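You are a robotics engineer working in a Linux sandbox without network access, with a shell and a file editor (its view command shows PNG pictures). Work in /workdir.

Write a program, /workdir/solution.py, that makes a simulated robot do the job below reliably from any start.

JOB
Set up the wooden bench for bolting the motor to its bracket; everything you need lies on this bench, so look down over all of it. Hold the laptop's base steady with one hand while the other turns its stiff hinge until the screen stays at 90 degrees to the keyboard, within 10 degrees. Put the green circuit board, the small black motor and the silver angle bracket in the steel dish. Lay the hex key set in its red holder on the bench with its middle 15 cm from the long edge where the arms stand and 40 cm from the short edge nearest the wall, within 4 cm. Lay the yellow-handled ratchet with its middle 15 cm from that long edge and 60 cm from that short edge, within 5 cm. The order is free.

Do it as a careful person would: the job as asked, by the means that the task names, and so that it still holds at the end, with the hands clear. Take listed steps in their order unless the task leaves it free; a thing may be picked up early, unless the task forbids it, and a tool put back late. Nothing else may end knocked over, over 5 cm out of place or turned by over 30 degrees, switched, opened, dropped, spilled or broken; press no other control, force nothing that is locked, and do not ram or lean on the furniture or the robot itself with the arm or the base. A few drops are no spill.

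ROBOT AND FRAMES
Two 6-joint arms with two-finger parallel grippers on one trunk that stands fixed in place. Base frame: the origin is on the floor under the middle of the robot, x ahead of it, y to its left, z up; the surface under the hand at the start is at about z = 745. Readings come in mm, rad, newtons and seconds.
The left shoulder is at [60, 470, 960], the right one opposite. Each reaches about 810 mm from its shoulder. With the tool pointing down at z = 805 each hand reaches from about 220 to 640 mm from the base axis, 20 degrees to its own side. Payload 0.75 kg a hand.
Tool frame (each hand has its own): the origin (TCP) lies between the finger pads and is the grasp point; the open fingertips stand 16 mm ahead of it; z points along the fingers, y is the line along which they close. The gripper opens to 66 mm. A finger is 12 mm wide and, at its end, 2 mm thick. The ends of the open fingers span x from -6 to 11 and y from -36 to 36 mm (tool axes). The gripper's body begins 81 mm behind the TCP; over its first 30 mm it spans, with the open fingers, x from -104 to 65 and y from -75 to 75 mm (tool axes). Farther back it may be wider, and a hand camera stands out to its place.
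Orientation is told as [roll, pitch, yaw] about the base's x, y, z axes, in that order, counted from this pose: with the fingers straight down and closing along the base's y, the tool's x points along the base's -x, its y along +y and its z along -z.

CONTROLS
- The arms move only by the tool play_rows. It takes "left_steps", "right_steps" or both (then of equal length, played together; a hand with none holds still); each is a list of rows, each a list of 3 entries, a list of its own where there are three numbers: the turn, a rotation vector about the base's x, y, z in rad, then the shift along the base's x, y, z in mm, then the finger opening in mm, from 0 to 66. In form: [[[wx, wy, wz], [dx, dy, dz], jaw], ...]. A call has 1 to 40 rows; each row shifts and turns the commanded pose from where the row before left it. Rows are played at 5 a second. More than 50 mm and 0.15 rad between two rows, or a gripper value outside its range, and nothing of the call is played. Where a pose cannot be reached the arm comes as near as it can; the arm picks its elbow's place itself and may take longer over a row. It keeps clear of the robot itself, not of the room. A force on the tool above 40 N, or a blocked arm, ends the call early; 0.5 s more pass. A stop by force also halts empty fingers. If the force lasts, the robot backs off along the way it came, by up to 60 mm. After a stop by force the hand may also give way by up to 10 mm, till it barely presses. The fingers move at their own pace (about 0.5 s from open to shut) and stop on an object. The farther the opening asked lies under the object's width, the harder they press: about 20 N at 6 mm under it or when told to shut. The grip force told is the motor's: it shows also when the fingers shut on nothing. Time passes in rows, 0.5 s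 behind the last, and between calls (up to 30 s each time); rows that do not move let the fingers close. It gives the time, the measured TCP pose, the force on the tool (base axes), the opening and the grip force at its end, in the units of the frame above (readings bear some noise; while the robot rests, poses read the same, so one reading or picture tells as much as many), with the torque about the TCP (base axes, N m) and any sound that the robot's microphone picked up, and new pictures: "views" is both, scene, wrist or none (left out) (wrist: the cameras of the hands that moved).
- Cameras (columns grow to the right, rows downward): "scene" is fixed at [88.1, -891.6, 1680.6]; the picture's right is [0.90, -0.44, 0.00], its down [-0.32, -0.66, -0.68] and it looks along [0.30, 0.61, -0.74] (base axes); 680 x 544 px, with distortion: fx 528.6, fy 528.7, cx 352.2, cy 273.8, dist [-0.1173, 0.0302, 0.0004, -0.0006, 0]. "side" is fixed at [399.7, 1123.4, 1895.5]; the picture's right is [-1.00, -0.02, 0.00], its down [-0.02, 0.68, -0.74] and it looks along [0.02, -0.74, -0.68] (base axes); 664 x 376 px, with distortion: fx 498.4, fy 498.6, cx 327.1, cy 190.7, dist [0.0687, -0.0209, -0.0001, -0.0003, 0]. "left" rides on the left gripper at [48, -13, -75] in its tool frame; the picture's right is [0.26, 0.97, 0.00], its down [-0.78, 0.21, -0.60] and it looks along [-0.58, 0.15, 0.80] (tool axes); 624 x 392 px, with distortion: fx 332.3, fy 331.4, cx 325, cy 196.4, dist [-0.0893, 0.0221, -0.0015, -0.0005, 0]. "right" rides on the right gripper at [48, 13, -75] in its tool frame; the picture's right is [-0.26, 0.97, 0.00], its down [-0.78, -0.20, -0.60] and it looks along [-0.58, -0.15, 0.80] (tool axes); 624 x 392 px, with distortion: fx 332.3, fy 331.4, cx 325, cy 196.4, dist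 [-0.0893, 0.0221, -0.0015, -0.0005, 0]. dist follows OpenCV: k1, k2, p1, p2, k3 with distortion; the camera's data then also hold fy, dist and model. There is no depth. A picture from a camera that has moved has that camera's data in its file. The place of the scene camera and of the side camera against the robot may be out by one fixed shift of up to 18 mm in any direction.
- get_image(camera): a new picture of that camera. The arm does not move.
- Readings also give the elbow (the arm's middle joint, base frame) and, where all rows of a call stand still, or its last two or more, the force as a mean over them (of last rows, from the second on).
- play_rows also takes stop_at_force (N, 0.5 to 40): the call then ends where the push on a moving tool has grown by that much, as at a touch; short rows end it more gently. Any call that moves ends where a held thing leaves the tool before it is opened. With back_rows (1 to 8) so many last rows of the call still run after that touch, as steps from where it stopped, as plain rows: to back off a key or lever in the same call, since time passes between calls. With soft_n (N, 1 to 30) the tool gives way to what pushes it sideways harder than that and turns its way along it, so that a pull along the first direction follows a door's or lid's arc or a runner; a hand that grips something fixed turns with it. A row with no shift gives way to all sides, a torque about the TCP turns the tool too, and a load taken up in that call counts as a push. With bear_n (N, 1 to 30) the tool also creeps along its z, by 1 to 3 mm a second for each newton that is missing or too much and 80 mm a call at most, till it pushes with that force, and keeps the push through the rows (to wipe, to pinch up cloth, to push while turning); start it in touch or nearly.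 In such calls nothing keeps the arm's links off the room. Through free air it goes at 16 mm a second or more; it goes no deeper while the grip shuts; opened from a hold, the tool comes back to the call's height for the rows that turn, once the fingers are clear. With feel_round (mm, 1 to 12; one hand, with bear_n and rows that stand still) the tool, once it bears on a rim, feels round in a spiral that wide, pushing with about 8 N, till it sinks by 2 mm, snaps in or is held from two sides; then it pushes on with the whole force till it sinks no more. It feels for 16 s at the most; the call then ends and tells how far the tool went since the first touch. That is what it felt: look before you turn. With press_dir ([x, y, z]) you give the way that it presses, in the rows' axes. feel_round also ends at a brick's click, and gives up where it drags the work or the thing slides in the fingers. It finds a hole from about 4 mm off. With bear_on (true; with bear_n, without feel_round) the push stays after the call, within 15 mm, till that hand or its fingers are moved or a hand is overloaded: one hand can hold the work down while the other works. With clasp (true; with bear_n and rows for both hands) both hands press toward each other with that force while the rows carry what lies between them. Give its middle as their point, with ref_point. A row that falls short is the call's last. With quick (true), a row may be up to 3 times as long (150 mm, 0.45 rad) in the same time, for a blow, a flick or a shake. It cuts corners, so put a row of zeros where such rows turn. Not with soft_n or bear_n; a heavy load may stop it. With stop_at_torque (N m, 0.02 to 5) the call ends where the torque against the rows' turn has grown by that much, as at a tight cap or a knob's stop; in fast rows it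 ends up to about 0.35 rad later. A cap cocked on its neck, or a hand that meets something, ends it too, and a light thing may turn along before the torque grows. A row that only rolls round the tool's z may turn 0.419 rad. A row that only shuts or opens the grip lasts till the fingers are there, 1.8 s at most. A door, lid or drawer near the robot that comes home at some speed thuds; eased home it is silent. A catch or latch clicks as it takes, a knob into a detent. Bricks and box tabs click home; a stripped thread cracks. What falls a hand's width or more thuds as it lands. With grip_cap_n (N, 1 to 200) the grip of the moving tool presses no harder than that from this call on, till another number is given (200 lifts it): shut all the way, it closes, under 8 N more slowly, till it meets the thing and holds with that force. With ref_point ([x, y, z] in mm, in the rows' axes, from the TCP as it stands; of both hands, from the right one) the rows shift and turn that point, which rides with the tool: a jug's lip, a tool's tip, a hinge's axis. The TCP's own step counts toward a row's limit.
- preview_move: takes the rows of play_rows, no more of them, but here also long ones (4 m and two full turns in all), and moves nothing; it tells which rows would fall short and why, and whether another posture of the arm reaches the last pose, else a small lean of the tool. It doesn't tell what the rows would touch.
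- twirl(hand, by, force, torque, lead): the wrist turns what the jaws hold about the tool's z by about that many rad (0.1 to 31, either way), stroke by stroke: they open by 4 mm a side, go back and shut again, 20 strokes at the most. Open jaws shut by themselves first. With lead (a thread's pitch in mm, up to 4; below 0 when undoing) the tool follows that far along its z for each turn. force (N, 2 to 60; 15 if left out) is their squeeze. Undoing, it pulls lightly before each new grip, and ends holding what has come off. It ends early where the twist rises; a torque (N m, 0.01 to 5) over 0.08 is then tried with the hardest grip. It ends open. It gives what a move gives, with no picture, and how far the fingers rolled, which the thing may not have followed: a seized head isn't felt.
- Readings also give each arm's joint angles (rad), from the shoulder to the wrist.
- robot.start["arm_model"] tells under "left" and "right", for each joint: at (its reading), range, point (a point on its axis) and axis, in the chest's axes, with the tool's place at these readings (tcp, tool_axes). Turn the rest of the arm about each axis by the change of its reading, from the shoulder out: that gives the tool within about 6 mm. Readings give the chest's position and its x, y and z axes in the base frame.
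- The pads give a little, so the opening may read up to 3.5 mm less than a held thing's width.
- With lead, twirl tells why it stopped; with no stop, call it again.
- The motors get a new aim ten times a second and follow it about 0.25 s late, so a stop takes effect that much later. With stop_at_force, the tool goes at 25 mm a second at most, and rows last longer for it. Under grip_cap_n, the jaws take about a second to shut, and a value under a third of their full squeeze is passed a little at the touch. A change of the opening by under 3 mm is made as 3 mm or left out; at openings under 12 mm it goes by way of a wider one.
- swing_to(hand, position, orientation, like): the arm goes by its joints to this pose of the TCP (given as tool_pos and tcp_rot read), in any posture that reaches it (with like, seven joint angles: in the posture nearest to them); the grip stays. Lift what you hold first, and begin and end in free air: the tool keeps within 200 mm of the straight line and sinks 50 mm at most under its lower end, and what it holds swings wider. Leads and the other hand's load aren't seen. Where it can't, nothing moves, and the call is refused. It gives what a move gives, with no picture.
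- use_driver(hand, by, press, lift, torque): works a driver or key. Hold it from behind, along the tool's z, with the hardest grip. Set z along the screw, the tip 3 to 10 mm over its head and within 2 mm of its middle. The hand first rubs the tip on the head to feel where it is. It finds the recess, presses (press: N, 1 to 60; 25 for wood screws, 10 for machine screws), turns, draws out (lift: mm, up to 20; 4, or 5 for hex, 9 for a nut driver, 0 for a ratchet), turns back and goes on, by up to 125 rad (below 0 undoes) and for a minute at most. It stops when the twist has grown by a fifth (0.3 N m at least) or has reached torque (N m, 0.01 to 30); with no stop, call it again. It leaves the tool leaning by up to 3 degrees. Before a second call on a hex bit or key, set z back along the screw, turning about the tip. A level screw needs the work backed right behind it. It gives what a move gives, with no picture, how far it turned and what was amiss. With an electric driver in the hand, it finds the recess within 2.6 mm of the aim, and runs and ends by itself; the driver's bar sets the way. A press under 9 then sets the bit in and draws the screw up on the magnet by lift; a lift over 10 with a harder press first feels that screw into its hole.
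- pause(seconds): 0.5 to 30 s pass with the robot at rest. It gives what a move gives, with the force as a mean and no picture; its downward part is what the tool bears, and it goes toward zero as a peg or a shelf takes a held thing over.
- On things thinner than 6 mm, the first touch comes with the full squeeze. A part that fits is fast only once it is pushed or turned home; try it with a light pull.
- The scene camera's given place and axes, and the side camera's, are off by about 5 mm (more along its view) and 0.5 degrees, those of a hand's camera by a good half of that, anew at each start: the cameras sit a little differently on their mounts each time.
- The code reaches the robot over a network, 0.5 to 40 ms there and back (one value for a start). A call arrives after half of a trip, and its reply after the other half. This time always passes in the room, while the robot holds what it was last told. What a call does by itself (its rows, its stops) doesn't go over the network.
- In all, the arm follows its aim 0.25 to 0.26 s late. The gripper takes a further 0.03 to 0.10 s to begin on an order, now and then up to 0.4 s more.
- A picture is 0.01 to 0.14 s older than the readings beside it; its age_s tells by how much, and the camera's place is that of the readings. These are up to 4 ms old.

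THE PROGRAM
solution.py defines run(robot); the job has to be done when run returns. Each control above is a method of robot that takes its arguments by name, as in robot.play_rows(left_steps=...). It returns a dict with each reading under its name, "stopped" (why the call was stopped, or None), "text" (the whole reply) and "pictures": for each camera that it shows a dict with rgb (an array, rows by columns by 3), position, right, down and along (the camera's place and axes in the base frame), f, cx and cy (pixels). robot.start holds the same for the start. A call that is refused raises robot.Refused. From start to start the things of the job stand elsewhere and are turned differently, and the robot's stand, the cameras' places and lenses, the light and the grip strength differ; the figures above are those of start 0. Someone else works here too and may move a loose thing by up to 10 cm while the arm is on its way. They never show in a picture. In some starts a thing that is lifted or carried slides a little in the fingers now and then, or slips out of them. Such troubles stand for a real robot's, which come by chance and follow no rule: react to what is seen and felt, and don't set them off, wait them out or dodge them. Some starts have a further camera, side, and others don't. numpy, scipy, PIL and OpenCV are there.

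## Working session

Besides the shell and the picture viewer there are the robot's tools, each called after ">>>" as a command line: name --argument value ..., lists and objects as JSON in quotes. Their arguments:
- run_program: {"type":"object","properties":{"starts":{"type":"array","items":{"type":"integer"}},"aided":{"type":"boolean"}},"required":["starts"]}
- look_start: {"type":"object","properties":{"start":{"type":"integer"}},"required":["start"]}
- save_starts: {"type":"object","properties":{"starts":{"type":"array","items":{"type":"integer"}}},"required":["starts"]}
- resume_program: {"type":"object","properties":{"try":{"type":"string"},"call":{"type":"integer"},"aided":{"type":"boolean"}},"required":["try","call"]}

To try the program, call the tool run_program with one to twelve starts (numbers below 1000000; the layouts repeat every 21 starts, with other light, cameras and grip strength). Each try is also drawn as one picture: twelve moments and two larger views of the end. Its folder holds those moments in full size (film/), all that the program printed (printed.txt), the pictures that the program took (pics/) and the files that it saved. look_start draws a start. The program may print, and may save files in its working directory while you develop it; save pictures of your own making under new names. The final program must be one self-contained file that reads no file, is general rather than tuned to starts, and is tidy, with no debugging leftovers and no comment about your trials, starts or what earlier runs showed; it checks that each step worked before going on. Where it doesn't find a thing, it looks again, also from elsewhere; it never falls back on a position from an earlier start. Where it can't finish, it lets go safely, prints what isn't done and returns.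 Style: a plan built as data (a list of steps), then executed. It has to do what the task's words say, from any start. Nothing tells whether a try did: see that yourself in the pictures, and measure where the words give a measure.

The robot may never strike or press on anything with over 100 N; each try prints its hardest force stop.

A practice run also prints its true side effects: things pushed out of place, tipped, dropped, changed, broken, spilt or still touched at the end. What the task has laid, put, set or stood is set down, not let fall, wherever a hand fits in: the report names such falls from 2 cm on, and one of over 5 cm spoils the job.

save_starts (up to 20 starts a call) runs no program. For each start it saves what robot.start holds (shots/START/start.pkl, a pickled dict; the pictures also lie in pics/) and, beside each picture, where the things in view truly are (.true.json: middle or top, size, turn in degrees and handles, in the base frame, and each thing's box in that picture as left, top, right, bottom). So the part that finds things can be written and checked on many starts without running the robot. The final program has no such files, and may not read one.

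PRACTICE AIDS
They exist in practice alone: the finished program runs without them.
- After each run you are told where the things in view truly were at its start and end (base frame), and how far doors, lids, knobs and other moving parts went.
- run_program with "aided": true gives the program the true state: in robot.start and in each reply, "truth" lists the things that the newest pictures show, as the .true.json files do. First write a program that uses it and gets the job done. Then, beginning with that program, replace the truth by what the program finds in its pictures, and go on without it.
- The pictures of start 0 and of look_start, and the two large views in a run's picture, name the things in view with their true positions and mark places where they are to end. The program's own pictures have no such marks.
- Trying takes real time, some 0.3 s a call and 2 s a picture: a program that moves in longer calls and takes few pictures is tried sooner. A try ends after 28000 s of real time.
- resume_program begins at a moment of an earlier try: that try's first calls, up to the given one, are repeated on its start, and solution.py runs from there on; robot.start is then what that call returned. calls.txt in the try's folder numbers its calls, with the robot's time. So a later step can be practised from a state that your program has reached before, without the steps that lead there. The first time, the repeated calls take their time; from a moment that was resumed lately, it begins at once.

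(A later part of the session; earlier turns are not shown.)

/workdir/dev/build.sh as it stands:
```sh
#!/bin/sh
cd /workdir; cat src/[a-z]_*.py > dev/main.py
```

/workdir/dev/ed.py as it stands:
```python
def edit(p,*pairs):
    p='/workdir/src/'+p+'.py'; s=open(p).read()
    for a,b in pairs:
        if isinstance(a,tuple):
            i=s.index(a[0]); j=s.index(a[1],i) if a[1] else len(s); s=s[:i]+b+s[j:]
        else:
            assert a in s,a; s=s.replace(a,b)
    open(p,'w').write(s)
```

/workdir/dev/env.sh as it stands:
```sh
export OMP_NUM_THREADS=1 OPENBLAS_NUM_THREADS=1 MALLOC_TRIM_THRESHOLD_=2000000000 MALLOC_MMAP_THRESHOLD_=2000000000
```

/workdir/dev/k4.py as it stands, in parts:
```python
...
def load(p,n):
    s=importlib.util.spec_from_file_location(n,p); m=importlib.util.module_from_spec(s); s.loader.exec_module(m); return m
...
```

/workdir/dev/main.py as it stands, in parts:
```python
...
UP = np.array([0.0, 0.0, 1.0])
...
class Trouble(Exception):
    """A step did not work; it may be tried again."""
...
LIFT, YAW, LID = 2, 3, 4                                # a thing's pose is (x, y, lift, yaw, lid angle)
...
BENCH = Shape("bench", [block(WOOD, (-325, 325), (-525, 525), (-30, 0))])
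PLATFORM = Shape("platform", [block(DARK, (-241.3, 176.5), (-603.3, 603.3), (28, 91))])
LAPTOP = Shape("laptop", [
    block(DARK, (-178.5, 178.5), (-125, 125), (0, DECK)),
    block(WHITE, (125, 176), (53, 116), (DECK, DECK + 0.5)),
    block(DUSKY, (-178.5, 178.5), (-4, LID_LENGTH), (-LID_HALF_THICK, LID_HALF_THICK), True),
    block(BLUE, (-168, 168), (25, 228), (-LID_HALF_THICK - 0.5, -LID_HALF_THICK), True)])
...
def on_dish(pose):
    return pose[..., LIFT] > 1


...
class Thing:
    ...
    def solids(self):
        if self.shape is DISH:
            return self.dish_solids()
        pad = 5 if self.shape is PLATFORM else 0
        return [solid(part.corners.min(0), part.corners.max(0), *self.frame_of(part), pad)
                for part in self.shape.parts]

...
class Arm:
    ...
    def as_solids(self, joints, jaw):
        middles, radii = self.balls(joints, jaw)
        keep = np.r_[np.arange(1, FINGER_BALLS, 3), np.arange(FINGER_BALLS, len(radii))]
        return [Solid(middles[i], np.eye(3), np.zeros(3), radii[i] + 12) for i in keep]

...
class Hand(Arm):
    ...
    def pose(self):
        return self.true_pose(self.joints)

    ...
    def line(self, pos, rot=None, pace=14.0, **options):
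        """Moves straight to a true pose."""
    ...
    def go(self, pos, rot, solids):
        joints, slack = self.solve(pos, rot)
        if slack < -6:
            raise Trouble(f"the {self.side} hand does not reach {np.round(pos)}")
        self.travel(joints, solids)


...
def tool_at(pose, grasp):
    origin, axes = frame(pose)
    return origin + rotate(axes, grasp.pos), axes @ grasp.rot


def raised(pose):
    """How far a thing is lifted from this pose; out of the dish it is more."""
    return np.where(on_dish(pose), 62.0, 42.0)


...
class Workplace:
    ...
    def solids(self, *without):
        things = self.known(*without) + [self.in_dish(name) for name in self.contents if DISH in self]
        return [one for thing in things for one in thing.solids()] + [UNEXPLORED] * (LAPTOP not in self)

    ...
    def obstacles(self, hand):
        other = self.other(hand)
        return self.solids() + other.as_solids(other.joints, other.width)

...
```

View /workdir/runs/023_start201/film.png

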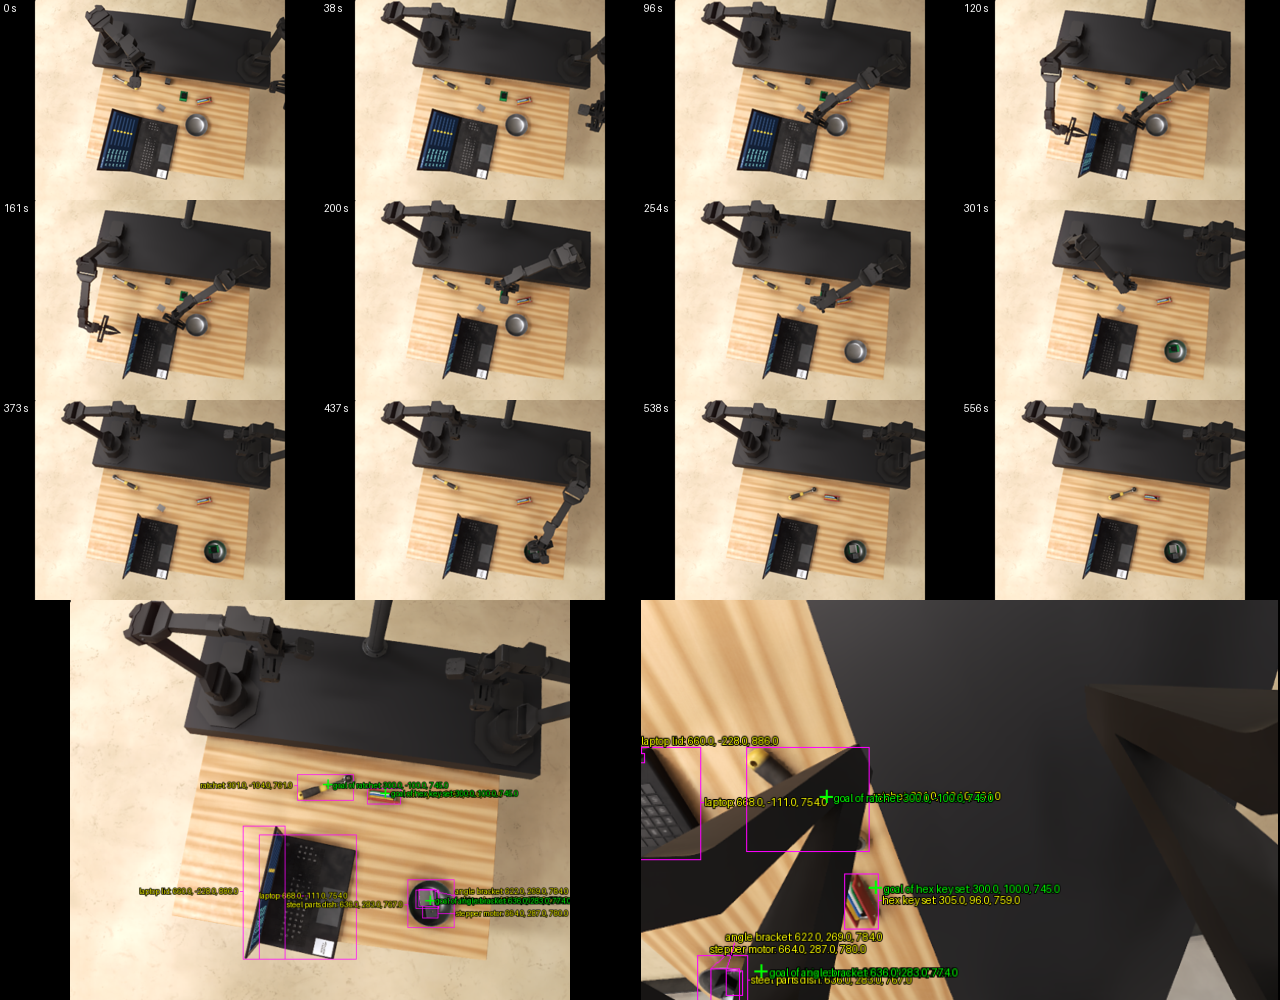

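```bash
cd /workdir/runs/023_start201/pics; . /workdir/dev/env.sh; python - <<'E'
import cv2,json,numpy as np
ns=['046_left','048_left','056_left','058_left','061_left','072_left']
ims=[cv2.imread(n+'.png') for n in ns]
for n in ns: d=json.load(open(n+'.json')); print(n,{k:v for k,v in d.items() if k in('position','along','down')})
cv2.imwrite('/workdir/dev/m.png',np.vstack([np.hstack(ims[:3]),np.hstack(ims[3:])]))
E
```

```text
046_left {'position': [224.7, 21.0, 920.9], 'down': [0.7635, 0.1869, 0.6182], 'along': [0.6033, 0.1353, -0.7859]}
048_left {'position': [240.9, 21.0, 884.7], 'down': [0.7707, 0.1971, 0.6058], 'along': [0.5935, 0.1241, -0.7953]}
056_left {'position': [433.5, 158.0, 905.8], 'down': [0.6962, -0.3877, 0.604], 'along': [0.5089, -0.3268, -0.7964]}
058_left {'position': [490.1, 216.8, 902.9], 'down': [0.6791, -0.3989, 0.6162], 'along': [0.5322, -0.3106, -0.7875]}
061_left {'position': [555.6, 286.6, 910.0], 'down': [0.6675, -0.4041, 0.6254], 'along': [0.5376, -0.3196, -0.7803]}
072_left {'position': [209.9, 26.0, 925.6], 'down': [0.7748, 0.1875, 0.6038], 'along': [0.5905, 0.1265, -0.797]}
```

View /workdir/dev/m.png

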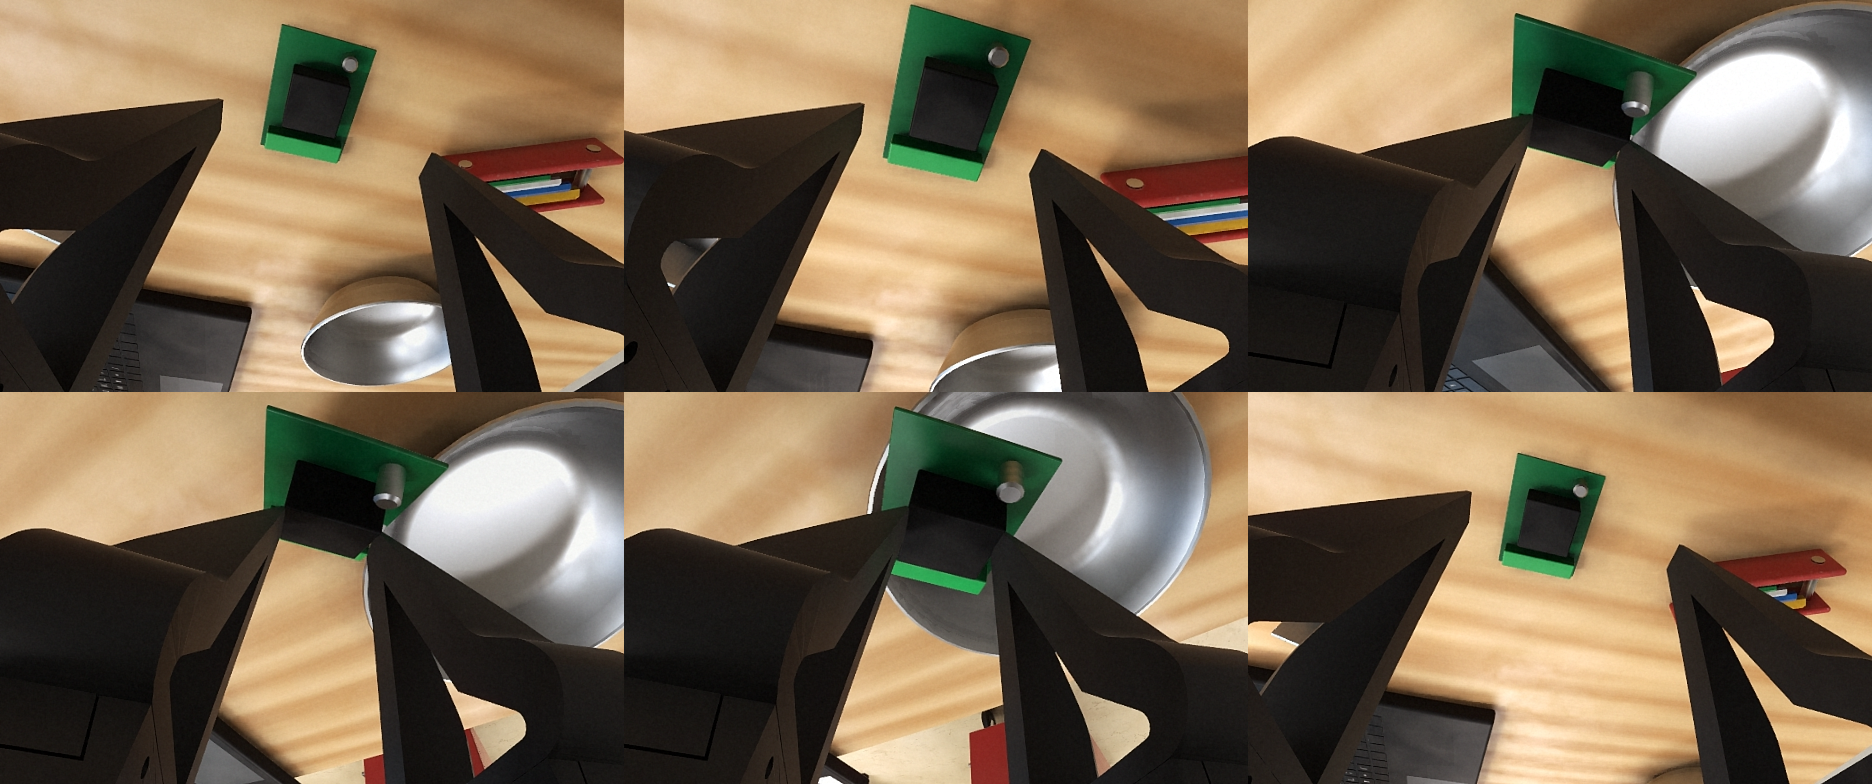

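```bash
cd /workdir/runs; . /workdir/dev/env.sh; cat > ../dev/held.py <<'E'
import cv2,json,numpy as np,glob,sys
ims=[]
for r in sorted(sum([glob.glob('/workdir/runs/'+p+'*') for p in sys.argv[1:]],[])):
    for f in sorted(glob.glob(r+'/pics/*_left.png')+glob.glob(r+'/pics/*_right.png')):
        im=cv2.imread(f); b,g,rr=im[:230,200:460].astype(int).transpose(2,0,1)
        gr=(g>rr*1.4+5)&(g>b*1.1)
        ys,xs=np.nonzero(gr)
        z=json.load(open(f[:-3]+'json'))['position'][2]
        if gr.sum()>5000 and np.percentile(xs,99)-np.percentile(xs,1)>150:
            c=im[0:260,180:480].copy(); cv2.putText(c,r[-12:]+' '+f.split('/')[-1][:5]+f' {z:.0f}',(3,250),0,.45,(0,255,255)); ims.append(c)
n=7
while len(ims)%n: ims.append(ims[0]*0)
cv2.imwrite('/workdir/dev/m.png',np.vstack([np.hstack(ims[i:i+n]) for i in range(0,len(ims),n)]))
E
python ../dev/held.py 018 022 023
```

```text
(no output)
```

View /workdir/dev/m.png

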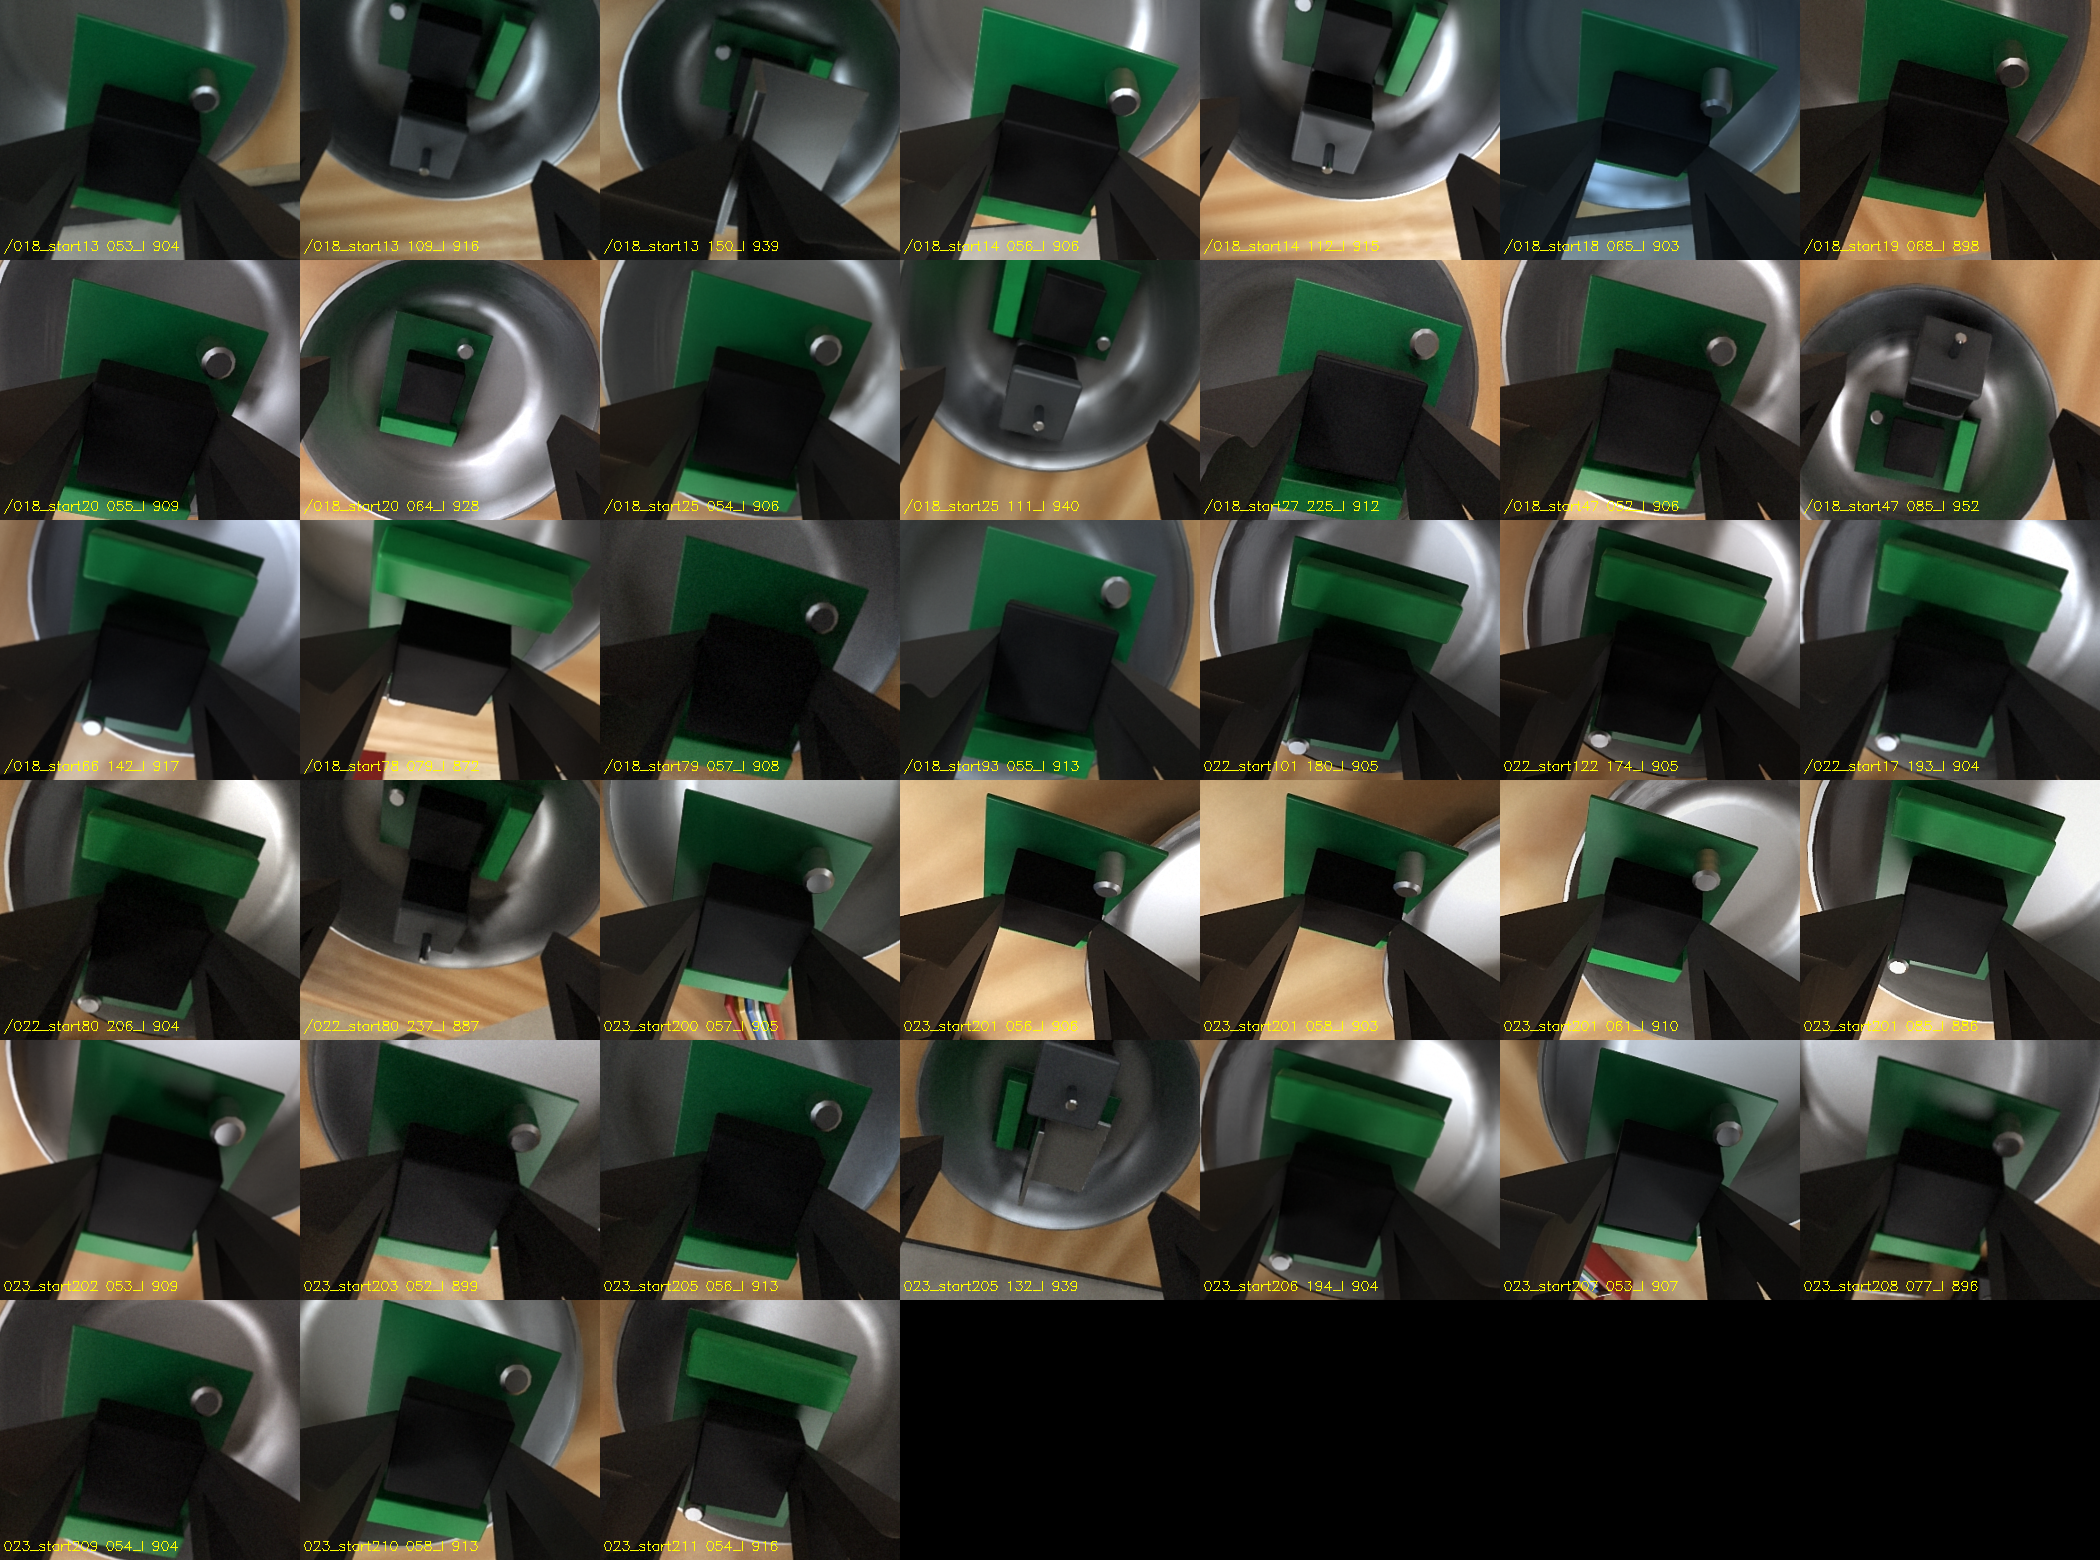

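```bash
cd /workdir/dev; . ./env.sh; python - <<'E'
from ed import edit
edit('f_moves',('''    """How far a thing is lifted from this pose; out of the dish it is more."""
    return np.where(on_dish(pose), 62.0, 42.0)
''','''    """How far a thing is lifted from this pose; over the dish it is more."""
    return np.where(on_dish(pose), 86.0 - pose[..., LIFT], 42.0)
'''))
edit('g_world',('''        other = self.other(hand)
        return self.solids() + other.as_solids(other.joints, other.width)
''','''        """What a hand must keep clear of; a load may tip and hang lower than it was taken."""
        other, loose = self.other(hand), self.solids(PLATFORM, BENCH, LAPTOP) if len(hand.load) else []
        taller = [one._replace(middle=one.middle + 22 * UP) for one in loose]
        return self.solids() + taller + other.as_solids(other.joints, other.width)
'''))
edit('h_skills',('''    """Looks at the dish past the load, and follows it if it has been moved; returns the place."""
    for _ in range(3):
''','''    """Looks at the dish past the load, and follows it if it has been moved; returns the place."""
    for _ in range(2):
'''),
('''        pos, rot = tool_at(place, grasp)
        hand.go(pos + UP * raised(place), rot, work.obstacles(hand))
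    raise Trouble("the dish''','''        pos, rot = tool_at(place, grasp)
        hand.line(hand.pose[0] + 25 * UP)
        hand.go(pos + UP * (raised(place) + 15), rot, work.obstacles(hand))
    raise Trouble("the dish'''),
('np.outer([0.6, 0.25], UP * raised(place))','np.outer([0.6, 0.22], UP * raised(place))'))
E
sh build.sh; (python dry.py 0 1 2 3 4 5 6 7 8 9 10 > /tmp/d1.txt 2>&1 &) ; python dry.py 11 12 13 14 15 16 17 18 19 20 > /tmp/d2.txt 2>&1; sleep 30; cat /tmp/d1.txt /tmp/d2.txt
```

```text
0 boa:L0 mot:R14 mot:L14 bra:L29 set:L14 rat:R0 | z [114  71 141 151  65  63] len 1616 over 0 rows 881 cpu 25
1 boa:L0 mot:R14 mot:L14 bra:R14 bra:L0 set:L0 rat:R0 | z [130  70 136  72 156  68  77] len 1966 over 0 rows 1042 cpu 24
2 boa:R0 boa:L14 mot:R0 mot:L27 bra:R14 bra:L27 set:R14 rat:R0 | z [ 66 128  70 135  73 135  66  64] len 2018 over 0 rows 1151 cpu 20
3 boa:L0 mot:R40 mot:L14 bra:L40 set:L14 rat:R0 | z [119 119 123 127  65  83] len 1578 over 0 rows 859 cpu 18
4 boa:L0 mot:R0 mot:L0 bra:R0 bra:L0 set:L41 rat:R0 | z [124  74 131  73 133 108  79] len 2042 over 0 rows 1017 cpu 23
5 boa:L0 mot:L27 bra:L14 set:L27 rat:R0 | z [130 144 135  66  62] len 1559 over 0 rows 710 cpu 19
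6 boa:L0 mot:L14 bra:L14 set:L14 rat:R14 | z [141 144 130  64  79] len 1660 over 0 rows 767 cpu 21
7 boa:L14 mot:R0 mot:L14 bra:R0 bra:L14 set:L0 rat:R14 | z [146  73 141  73 169  66  85] len 2054 over 0 rows 1040 cpu 30
8 boa:L14 mot:R14 mot:L14 bra:R0 bra:L14 set:L14 rat:R14 | z [121  70 122  73 160  64  64] len 1745 over 0 rows 1007 cpu 18
9 boa:L0 mot:L27 bra:L27 set:L14 rat:R0 | z [126 125 157  71  63] len 1941 over 0 rows 770 cpu 19
10 boa:L27 mot:R27 mot:L14 bra:R0 bra:L0 set:L14 rat:R14 | z [116  69 135  74 168  64  71] len 1811 over 0 rows 996 cpu 24
11 boa:L0 mot:R14 mot:L14 bra:R27 bra:L14 set:L0 rat:R14 | z [134 102 125  76 153  65  62] len 1776 over 0 rows 1055 cpu 29
12 boa:L0 mot:R27 mot:L14 bra:R0 bra:L14 set:L0 rat:R27 | z [118  72 147  72 136  64  88] len 1371 over 0 rows 984 cpu 25
13 boa:L14 mot:R0 mot:L14 bra:R0 bra:L0 set:L0 rat:R0 | z [121  93 133  73 134  69  63] len 2330 over 0 rows 989 cpu 27
14 boa:L14 mot:R14 mot:L14 bra:L14 set:L29 rat:R0 | z [126  71 134 170  69  63] len 2177 over 0 rows 879 cpu 27
15 boa:L41 mot:R27 mot:L14 bra:L27 set:R41 rat:R0 | z [144 106 132 185  69  62] len 1741 over 0 rows 903 cpu 20
16 boa:L0 mot:R0 mot:L14 bra:L14 set:L40 rat:R0 | z [121  71 125 153  69  63] len 1838 over 0 rows 828 cpu 21
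17 boa:L14 bra:L0 slid laptop left 68 lean 35 [ 0.5  0.2 -0.8] slid laptop left 54 lean 20 [ 0.3  0.2 -0.9] boa:L0 mot:L27 bra:L0 set:L27 slid ratchet right 70 lean 44 [ 0.7  0.1 -0.7] rat:R27 | z [ 66  72 115 143 130  63  64] len 1732 over 0 rows 1205 cpu 40
18 boa:L0 mot:L27 bra:L27 set:L0 rat:R0 | z [118 126 143  66  63] len 1467 over 0 rows 718 cpu 17
19 boa:L14 mot:R0 mot:L14 bra:L27 set:L18 rat:R0 | z [133  73 129 169  74  63] len 1558 over 0 rows 936 cpu 24
20 boa:L0 mot:R14 mot:L14 bra:R0 bra:L0 set:L0 rat:R0 | z [114  71 148  75 132  98  62] len 1758 over 0 rows 992 cpu 19
```

```bash
cd /workdir && sh dev/build.sh && cp solution.py dev/solution_023.py && cp dev/main.py solution.py && wc -l solution.py && diff dev/solution_023.py solution.py
```

```text
1872 solution.py
1152,1153c1152,1153
<     """How far a thing is lifted from this pose; out of the dish it is more."""
<     return np.where(on_dish(pose), 62.0, 42.0)
---
>     """How far a thing is lifted from this pose; over the dish it is more."""
>     return np.where(on_dish(pose), 86.0 - pose[..., LIFT], 42.0)
1320,1321c1320,1323
<         other = self.other(hand)
<         return self.solids() + other.as_solids(other.joints, other.width)
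---
>         """What a hand must keep clear of; a load may tip and hang lower than it was taken."""
>         other, loose = self.other(hand), self.solids(PLATFORM, BENCH, LAPTOP) if len(hand.load) else []
>         taller = [one._replace(middle=one.middle + 22 * UP) for one in loose]
>         return self.solids() + taller + other.as_solids(other.joints, other.width)
1677c1679
<     for _ in range(3):
---
>     for _ in range(2):
1684c1686,1687
<         hand.go(pos + UP * raised(place), rot, work.obstacles(hand))
---
>         hand.line(hand.pose[0] + 25 * UP)
>         hand.go(pos + UP * (raised(place) + 15), rot, work.obstacles(hand))
1703c1706
<     hand.approach(pos, rot, np.outer([0.6, 0.25], UP * raised(place)))
---
>     hand.approach(pos, rot, np.outer([0.6, 0.22], UP * raised(place)))
```

```bash
cd /workdir && sed -n 1,420p solution.py
```

```text
"""Sets up the bench: laptop screen upright, parts in the dish, tools at their places.

Lengths are in mm and angles in rad, in the robot's base frame. Things are found by
fitting simple shapes to the pictures; every move is checked against those shapes.
"""
from collections import namedtuple
from contextlib import suppress
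from functools import cache, cached_property, partial
from itertools import permutations, product
from operator import itemgetter

import cv2
import numpy as np
from scipy.linalg import block_diag
from scipy.sparse.csgraph import dijkstra
from scipy.spatial import ConvexHull
from scipy.spatial.transform import Rotation

BENCH_Z = 745.0
UP = np.array([0.0, 0.0, 1.0])
TOOL_DOWN = np.diag([-1.0, 1.0, -1.0])
rad = np.radians


class Trouble(Exception):
    """A step did not work; it may be tried again."""


class Stuck(Trouble):
    """A step cannot be done as things lie; other steps may clear the way."""


class Stopped(Trouble):
    """A move was ended early."""


class Slipped(Trouble):
    """A held thing has left the fingers."""


# ------------------------------------------------------------------ geometry

def turn(vector):
    """Rotation matrices of rotation vectors, in any array shape."""
    vector = np.asarray(vector, float)
    return Rotation.from_rotvec(vector.reshape(-1, 3)).as_matrix().reshape(vector.shape + (3,))


def about(axis, angle):
    """Rotation matrices about the x (0), y (1) or z (2) axis."""
    angle = np.asarray(angle, float)
    i, j = (axis + 1) % 3, (axis + 2) % 3
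    out = np.zeros(angle.shape + (3, 3))
    out[..., axis, axis] = 1
    out[..., i, i] = out[..., j, j] = np.cos(angle)
    out[..., j, i] = np.sin(angle)
    out[..., i, j] = -out[..., j, i]
    return out


def inverse(rot):
    return np.swapaxes(rot, -1, -2)


def rotate(rot, vector):
    return (rot @ np.asarray(vector, float)[..., None])[..., 0]


def turn_between(rot_from, rot_to):
    return Rotation.from_matrix(rot_to @ inverse(rot_from)).as_rotvec()


def length(vector):
    return np.linalg.norm(vector, axis=-1)


def heading(vector):
    return np.arctan2(vector[..., 1], vector[..., 0])


def wrap(angle, period=2 * np.pi):
    return (angle + period / 2) % period - period / 2


def grid(*axes):
    """All combinations of the values, one combination to a row."""
    return np.array(list(product(*axes)), float).reshape(-1, len(axes))


def best_first(merit, count):
    order = np.argsort(-merit)[:count]
    return order[np.isfinite(merit[order])]


def leaning(lean, toward, spin):
    """Tool axes that point down, lean toward a heading and are spun about the fingers."""
    return about(2, toward) @ about(1, -np.asarray(lean)) @ about(2, spin) @ TOOL_DOWN


# An obstacle: a box whose faces are moved out, and whose edges are rounded, by `pad`.
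Solid = namedtuple("Solid", "middle axes half pad")


def solid(low, high, origin=np.zeros(3), axes=np.eye(3), pad=0.0):
    low, high = np.array(low, float), np.array(high, float)
    return Solid(origin + axes @ (low + high) / 2, axes, (high - low) / 2, pad)


def distance(points, solids, far=120.0):
    """Distance of each point from the nearest solid, below zero inside one and at most `far`."""
    flat = np.ascontiguousarray(points.reshape(-1, 3).T, np.float32)
    nearest = np.full(flat.shape[1], far, np.float32)
    for middle, axes, half, pad in solids:
        near = np.arange(flat.shape[1])
        for k, extent in sorted(enumerate(np.abs(axes) @ half + pad + far), reverse=True):
            near = near[np.abs(flat[k, near] - middle[k]) < extent]
        out = np.abs(axes.T @ (flat[:, near] - middle[:, None])) - half[:, None]
        gap = np.minimum(out.max(0), 0) + np.sqrt((out.clip(0) ** 2).sum(0)) - pad
        nearest[near] = np.minimum(nearest[near], gap)
    return nearest.reshape(points.shape[:-1])


# ------------------------------------------------------------------ the shapes of things

WOOD, DARK, DUSKY, METAL, MIRROR, GLOSSY, GREEN, RED, YELLOW, BLUE, WHITE, MIXED, BARE, FLOOR = range(14)
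LAPTOP_HALF, DECK, LAPTOP_BALANCE = np.array([178.5, 125.0]), 19.0, -35.0
HINGE = np.array([0.0, -119.0, 23.0])
LID_LENGTH, LID_HALF_THICK = 240.0, 3.5
BENCH_HALF = np.array([325.0, 525.0])
HEAT_SINK_TOP, BRACKET_BALANCE = 17.6, np.array([0.0, 6.7, 0.0])
DISH_FLOOR, DISH_RIM = (51.0, 4.0), (70.5, 42.5)        # radius and height
LIFT, YAW, LID = 2, 3, 4                                # a thing's pose is (x, y, lift, yaw, lid angle)


class Part:
    """A convex piece of a thing and the colour that it shows."""

    def __init__(self, colour, corners, on_lid=False):
        self.colour, self.corners, self.on_lid = colour, corners, on_lid
        hull = ConvexHull(corners)
        self.planes = np.unique(hull.equations.round(4), axis=0)
        pairs = [(np.delete(hull.simplices[face], k), (face, other))
                 for face, others in enumerate(hull.neighbors) for k, other in enumerate(others)
                 if face < other and hull.equations[face, :3] @ hull.equations[other, :3] < 0.9999]
        self.edges = corners[np.array([ends for ends, _ in pairs])]
        self.edge_planes = hull.equations[np.array([faces for _, faces in pairs])]

    def edge_points(self, spacing, chosen=slice(None)):
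        """Points spread along the edges, and each one's direction."""
        start, end = np.moveaxis(self.edges[chosen], 1, 0)
        counts = (length(end - start) / spacing).astype(int) + 1
        edge = np.repeat(np.arange(len(counts)), counts)
        share = (np.arange(len(edge)) - (np.cumsum(counts) - counts)[edge] + 0.5) / counts[edge]
        along = (end - start)[edge]
        return start[edge] + share[:, None] * along, along / length(along)[:, None]

    def edges_seen(self, eye):
        """Which edges are outlines or sharp creases for an eye at this place."""
        facing = self.edge_planes[..., :3] @ eye + self.edge_planes[..., 3] > 0
        sharp = (self.edge_planes[:, 0, :3] * self.edge_planes[:, 1, :3]).sum(1) < 0.6
        return facing.any(1) & (sharp | ~facing.all(1))

    def met(self, points, eye, grown):
        """At what share of the way from the eye to each point the part is met, if at all."""
        normals = np.float32(self.planes[:, :3])
        outside = np.float32(normals @ eye + self.planes[:, 3] - grown)[:, None]
        closing = normals @ np.float32(eye - points).T + np.float32(1e-6)
        share = outside / closing
        enters = np.where(closing > 0, share, 0).max(0)
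        return np.where(enters < np.where(closing < 0, share, 9).min(0), enters, np.inf)


def block(colour, xs, ys, zs, on_lid=False):
    return Part(colour, grid(xs, ys, zs), on_lid)


def rod(colour, middle, *sections, axis=2, sides=12):
    """A round piece along an axis, from its sections (radius, place along the axis)."""
    rings = [about(2, np.arange(sides) * 2 * np.pi / sides) @ [radius, 0, place]
             for radius, place in sections]
    return Part(colour, np.roll(np.vstack(rings), axis + 1, 1) + middle)


# Where a thing is taken: the point between the pads, the heading of the closing line, the width
# there, and the height of the fingertips over the thing's foot.
Grip = namedtuple("Grip", "point closing width tips")
# A shape looks the same again after a turn by `period` degrees.
Shape = namedtuple("Shape", "name parts grips period", defaults=([], 360))

BENCH = Shape("bench", [block(WOOD, (-325, 325), (-525, 525), (-30, 0))])
PLATFORM = Shape("platform", [block(DARK, (-241.3, 176.5), (-603.3, 603.3), (28, 91))])
LAPTOP = Shape("laptop", [
    block(DARK, (-178.5, 178.5), (-125, 125), (0, DECK)),
    block(WHITE, (125, 176), (53, 116), (DECK, DECK + 0.5)),
    block(DUSKY, (-178.5, 178.5), (-4, LID_LENGTH), (-LID_HALF_THICK, LID_HALF_THICK), True),
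    block(BLUE, (-168, 168), (25, 228), (-LID_HALF_THICK - 0.5, -LID_HALF_THICK), True)])
DISH = Shape("dish", [rod(METAL, 0, (50, 0), DISH_RIM, sides=36)], period=10)
BOARD = Shape("circuit board", [
    block(GREEN, (-35, 35), (-25, 25), (0, 1.6)),
    block(DARK, (-18, 12), (-15, 15), (1.6, HEAT_SINK_TOP)),
    block(GREEN, (21, 31), (-22, 22), (1.6, 12)),
    rod(MIXED, (-27, 12, 0), (4, 1.6), (4, 13), sides=8)], [Grip((-2, 0, 12), 90, 30, 8)])
MOTOR = Shape("motor", [
    block(DARK, (-17.5, 17.5), (-17.5, 17.5), (0, 36.6)),
    block(GLOSSY, (-17.5, 17.5), (-17.5, 17.5), (36.6, 37)),
    rod(MIXED, 0, (2.5, 37), (2.5, 58), sides=6)],
    [Grip((0, 0, 24), 0, 35, 12), Grip((0, 0, 24), 90, 35, 12)], 90)
BRACKET = Shape("angle bracket", [
    block(METAL, (-25, 25), (-20, 17.5), (0, 3)),
    block(MIRROR, (-25, 25), (17.5, 20), (0, 30))], [Grip((0, 18.7, 23), 90, 2.5, 14)])
HEX_KEYS = Shape("hex key set", [
    block(RED, (-52, 52), (12, 18), (0, 27)),
    block(RED, (-52, 52), (-18, -12), (0, 27)),
    block(MIXED, (-44, 44), (-12, 12), (4, 24))], [Grip((0, 0, 16), 90, 36, 6)], 180)
RATCHET = Shape("ratchet", [
    rod(YELLOW, (0, 0, 13), (8, -99), (12.5, -92), (13, -80), axis=0),
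    rod(GLOSSY, (0, 0, 13), (13, -80), (13.5, -50), (11, -19), axis=0),
    rod(YELLOW, (0, 0, 13), (11, -19), (11.5, -4), (9, 5), axis=0),
    rod(MIXED, (0, 0, 13), (7, 5), (7, 67), axis=0),
    rod(MIXED, (82, 0, 0), (16.5, 2), (16.5, 20))], [Grip((-8, 0, 13), 90, 26, 4)])


def frame(pose):
    """Origin and axes of a thing that stands at this pose, or at each of these poses."""
    return pose[..., :3] + BENCH_Z * UP, about(2, pose[..., YAW])


def on_dish(pose):
    return pose[..., LIFT] > 1


def lid_frame(laptop, angle):
    """Origin and axes of the lid: x along the hinge, y up the lid, z out of its back."""
    origin, axes = frame(laptop)
    return origin + axes @ HINGE, axes @ about(0, angle)


class Thing:
    """A shape at a pose."""

    def __init__(self, shape, pose=(0, 0, 0, 0, 0)):
        self.shape, self.pose = shape, np.array(pose, float)

    def frame_of(self, part, pose=None):
        pose = self.pose if pose is None else pose
        return lid_frame(pose, pose[LID]) if part.on_lid else frame(pose)

    def points(self, spacing):
        """Points along all edges, in the thing's own axes."""
        return np.vstack([part.edge_points(spacing)[0] for part in self.shape.parts])

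    def gap_to(self, solids):
        points = [origin + part.edge_points(15)[0] @ axes.T
                  for part in self.shape.parts for origin, axes in [self.frame_of(part)]]
        return distance(np.vstack(points), solids).min()

    def slid(self, shift):
        return Thing(self.shape, self.pose + np.r_[shift, 0, 0])

    def met(self, points, eye, grown=0.0):
        """Shares of the way from the eye to the points (columns) at which each part is met."""
        frames = [self.frame_of(part) for part in self.shape.parts]
        return np.array([part.met((points - origin) @ axes, (eye - origin) @ axes, grown)
                         for part, (origin, axes) in zip(self.shape.parts, frames)])

    def solids(self):
        if self.shape is DISH:
            return self.dish_solids()
        pad = 5 if self.shape is PLATFORM else 0
        return [solid(part.corners.min(0), part.corners.max(0), *self.frame_of(part), pad)
                for part in self.shape.parts]

    def dish_solids(self):
        origin, _ = frame(self.pose)
        wall = np.subtract(DISH_RIM, DISH_FLOOR)
        return [solid((0, -15, -2), (length(wall), 15, 0), origin + axes @ np.insert(DISH_FLOOR, 1, 0),
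                      axes @ about(1, -heading(wall))) for axes in about(2, np.arange(16) * np.pi / 8)]


# ------------------------------------------------------------------ fitting shapes to pictures

PLAIN_WOOD = np.array([5.05, 0.19, -0.4])       # the bench's lightness and hues in white light
MODEL_ERROR = 1.2                               # mm by which the shapes differ from the things
BALL = np.array([way / length(way) for way in grid(*[(-1, 0, 1)] * 3) if way.any()])
# The outline of an open finger's end as the hand's camera sees it: corners, and the way inward.
FINGER_OUTLINE = np.array([(13.5, 60.5, -22, -1, 0, 0), (8.7, 33, 16, -1, 1, 0),
                           (-1.8, 33, 16, 0, 1, 0), (-14.7, 36.2, -22, 0, 1, 0)])
MOUNT_SHIFTS = grid(np.linspace(-7, 7, 25), np.linspace(-7, 7, 25), np.linspace(-11, 11, 21))
GLARE = 5.4                                     # from this lightness on, its hues are washed out


def ramp(value, low, high):
    return ((value - low) / (high - low)).clip(0, 1)


def blur(image, sigma):
    return cv2.GaussianBlur(np.float32(image), (0, 0), sigma)


def above_mean(image, weights, sigma):
    """How far each pixel lies above the weighted mean of its surroundings."""
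    sums, total = (cv2.blur(cv2.blur(np.float32(one), (5 * sigma // 2,) * 2), (5 * sigma // 2,) * 2)
                   for one in (image * weights, weights))
    return image - sums / (total + 1e-3)


class Error:
    """How far a camera or an arm lies from where it is told to be."""

    def __init__(self, size):
        self.pose = np.zeros(size)


class View:
    """A picture and its camera, which is fixed in the room or rides on a hand."""

    def __init__(self, picture, mount, hand=None):
        self.picture, self.mount, self.fault = picture, mount, hand and hand.fault
        eye = np.array(picture["position"], float)
        origin, axes = hand.read_pose if hand else (eye, np.eye(3))
        self.eye = (eye - origin) @ axes
        self.axes = axes.T @ np.array([picture["right"], picture["down"], picture["along"]], float).T
        self.carrier = partial(hand.true_pose, hand.joints) if hand else lambda: (origin, axes)
        self.blind = np.zeros(picture["rgb"].shape[:2], np.uint8)     # where the robot shows

    def camera(self):
        origin, axes = self.carrier()
        return origin + axes @ (self.eye + self.mount.pose[3:]), axes @ turn(self.mount.pose[:3]) @ self.axes

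    def project(self, points):
        """Pixels of points; those behind or far beside the camera land outside the picture."""
        eye, axes = self.camera()
        local = (points - eye) @ axes
        flat = local[..., :2] / np.maximum(local[..., 2:], 0.3 * length(local)[..., None])
        x, y = flat[..., 0], flat[..., 1]
        square = np.minimum(x * x + y * y, 1.6)
        k1, k2, p1, p2, k3 = self.picture["dist"]
        gain = 1 + square * (k1 + square * (k2 + square * k3))
        right = x * gain + 2 * p1 * x * y + p2 * (square + 2 * x * x)
        down = y * gain + 2 * p2 * x * y + p1 * (square + 2 * y * y)
        return np.stack([self.picture["cx"] + self.picture["f"] * right,
                         self.picture["cy"] + self.picture["fy"] * down], -1)

    @staticmethod
    def sample(image, pixels, outside=0):
        pixels = np.float32(pixels).reshape(len(pixels), -1, 2)
        return cv2.remap(image, pixels, None, cv2.INTER_LINEAR, borderValue=(outside,) * 4)

    def shows(self, pixels):
        return self.sample(self.blind, pixels, 1).reshape(pixels.shape[:-1]) == 0

    def cover(self, middles, radii, joined=False):
        """Marks the pixels that these balls take up, or the hull of them all, as blind."""
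        eye, axes = self.camera()
        ahead = (middles - eye) @ axes[:, 2] > radii + 12
        skins = self.project(middles[ahead, None] + (radii[ahead, None, None] + 2) * BALL)
        for skin in [skins.reshape(-1, 2)] if joined and ahead.any() else skins:
            cv2.fillConvexPoly(self.blind, cv2.convexHull(np.int32(skin)), 1)

    @cached_property
    def tones(self):
        return blur(np.sqrt(np.float32(self.picture["rgb"])), 0.8)

    @cached_property
    def evidence(self):
        """For each colour, how much each pixel speaks for it (1) or against it (-1)."""
        rgb = blur(self.picture["rgb"], 0.7)
        r, g, b = np.log(rgb + 10).transpose(2, 0, 1)
        hues = np.dstack([(r + g + b) / 3, r - g, b - (r + g) / 2])
        pixels = self.project(grid(np.arange(230, 760, 12), np.arange(-480, 480, 12), [BENCH_Z]))
        top = self.sample(hues, pixels)[self.shows(pixels), 0]
        top = top[(top[:, 2] < -0.17) | (top[:, 0] > GLARE)]
        wood = PLAIN_WOOD
        if len(top) > 10:
            top = top[top[:, 0] >= np.percentile(top[:, 0], 90) - 0.8]
            wood = np.median(top[top[:, 2] <= np.percentile(top[:, 2], 75)], 0)
            if wood[0] > GLARE:
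                wood = np.r_[wood[0] + 0.1, PLAIN_WOOD[1:]]
        light, redder, bluer = np.float32(hues - wood).transpose(2, 0, 1)
        lit = ramp(light, -0.9, -0.5) * (1 - self.blind)
        glare = ramp(rgb[..., 0], 243, 252) * ramp(-above_mean(rgb[..., 2], lit, 60), -60, -35)
        pale = (bluer - redder) / 0.59          # 0 on wood, 1 on anything grey
        green = ramp(-redder - 0.3 * bluer.clip(0), 0.16, 0.4)
        red = ramp(redder, 0.15, 0.35)
        yellow = ramp(-bluer - 1.6 * redder, 0.1, 0.22) * (1 - green)
        grey = np.maximum(ramp(pale, 0.35, 0.7) * (1 - glare), ramp(-light, 0.9, 1.4))
        foreign = np.max([grey, green, red, yellow * (1 - glare)], 0)
        grey = grey * (1 - green) * (1 - red)
        grain = cv2.erode(blur(np.abs(blur(r - b, 1.2) - blur(r - b, 5)), 4), np.ones((13, 13)))
        woody = lit * ((ramp(grain, 0.005, 0.014) - 0.5) * ramp(-rgb[..., 2], -250, -235)
                       + (above_mean(r - b, lit, 18) / 0.06).clip(-1.5, 1.5))
        dark, metal = 2 * grey * ramp(-light, 0.1, 0.6) - 1, 2 * grey - 1 + glare
        dusky = np.maximum(dark, 2 * ramp(-light, 0.55, 0.95) - 1)
        dimmed = ramp(-above_mean(light, 1 - grey, 10), 0.02, 0.25)
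        return {WOOD: woody, FLOOR: -woody, BARE: -0.6 * foreign, MIXED: 1.3 * foreign - 0.3,
                DARK: dark, DUSKY: dusky, METAL: metal, GLOSSY: np.maximum(dark, 0.7 * metal),
                MIRROR: np.maximum(0.7 * metal, 1.1 * dimmed - 0.5),
                GREEN: green + foreign - 1, RED: red + foreign - 1,
                YELLOW: np.maximum(yellow + foreign - 1, -0.3),
                BLUE: np.maximum(ramp(bluer, 0.5, 0.7) + foreign - 1, 0.5 * dusky),
                WHITE: 2 * ramp(light, -0.3, 0.1) * np.maximum(grey, glare) - 1}


class Outline:
    """The edges of one thing that one view should show, and where the picture has them."""

    def __init__(self, view, thing, things):
        self.view, self.thing = view, thing
        eye, _ = view.camera()
        pieces = []
        for part in thing.shape.parts:
            origin, axes = thing.frame_of(part)
            spacing = max(5 * length(eye - origin) / view.picture["f"], np.ptp(part.corners) / 45)
            points, along = part.edge_points(spacing, part.edges_seen((eye - origin) @ axes))
            pieces.append(np.c_[points, along, np.full(len(points), part.on_lid)])
        self.marks = np.vstack(pieces)
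        self.marks = self.marks[view.shows(view.project(self.world()))] if len(self.marks) else self.marks
        points = self.world()
        free = np.all([other.met(points, eye, -0.3).min(0) > 1 for other in things], 0)
        self.marks = self.marks[free]
```

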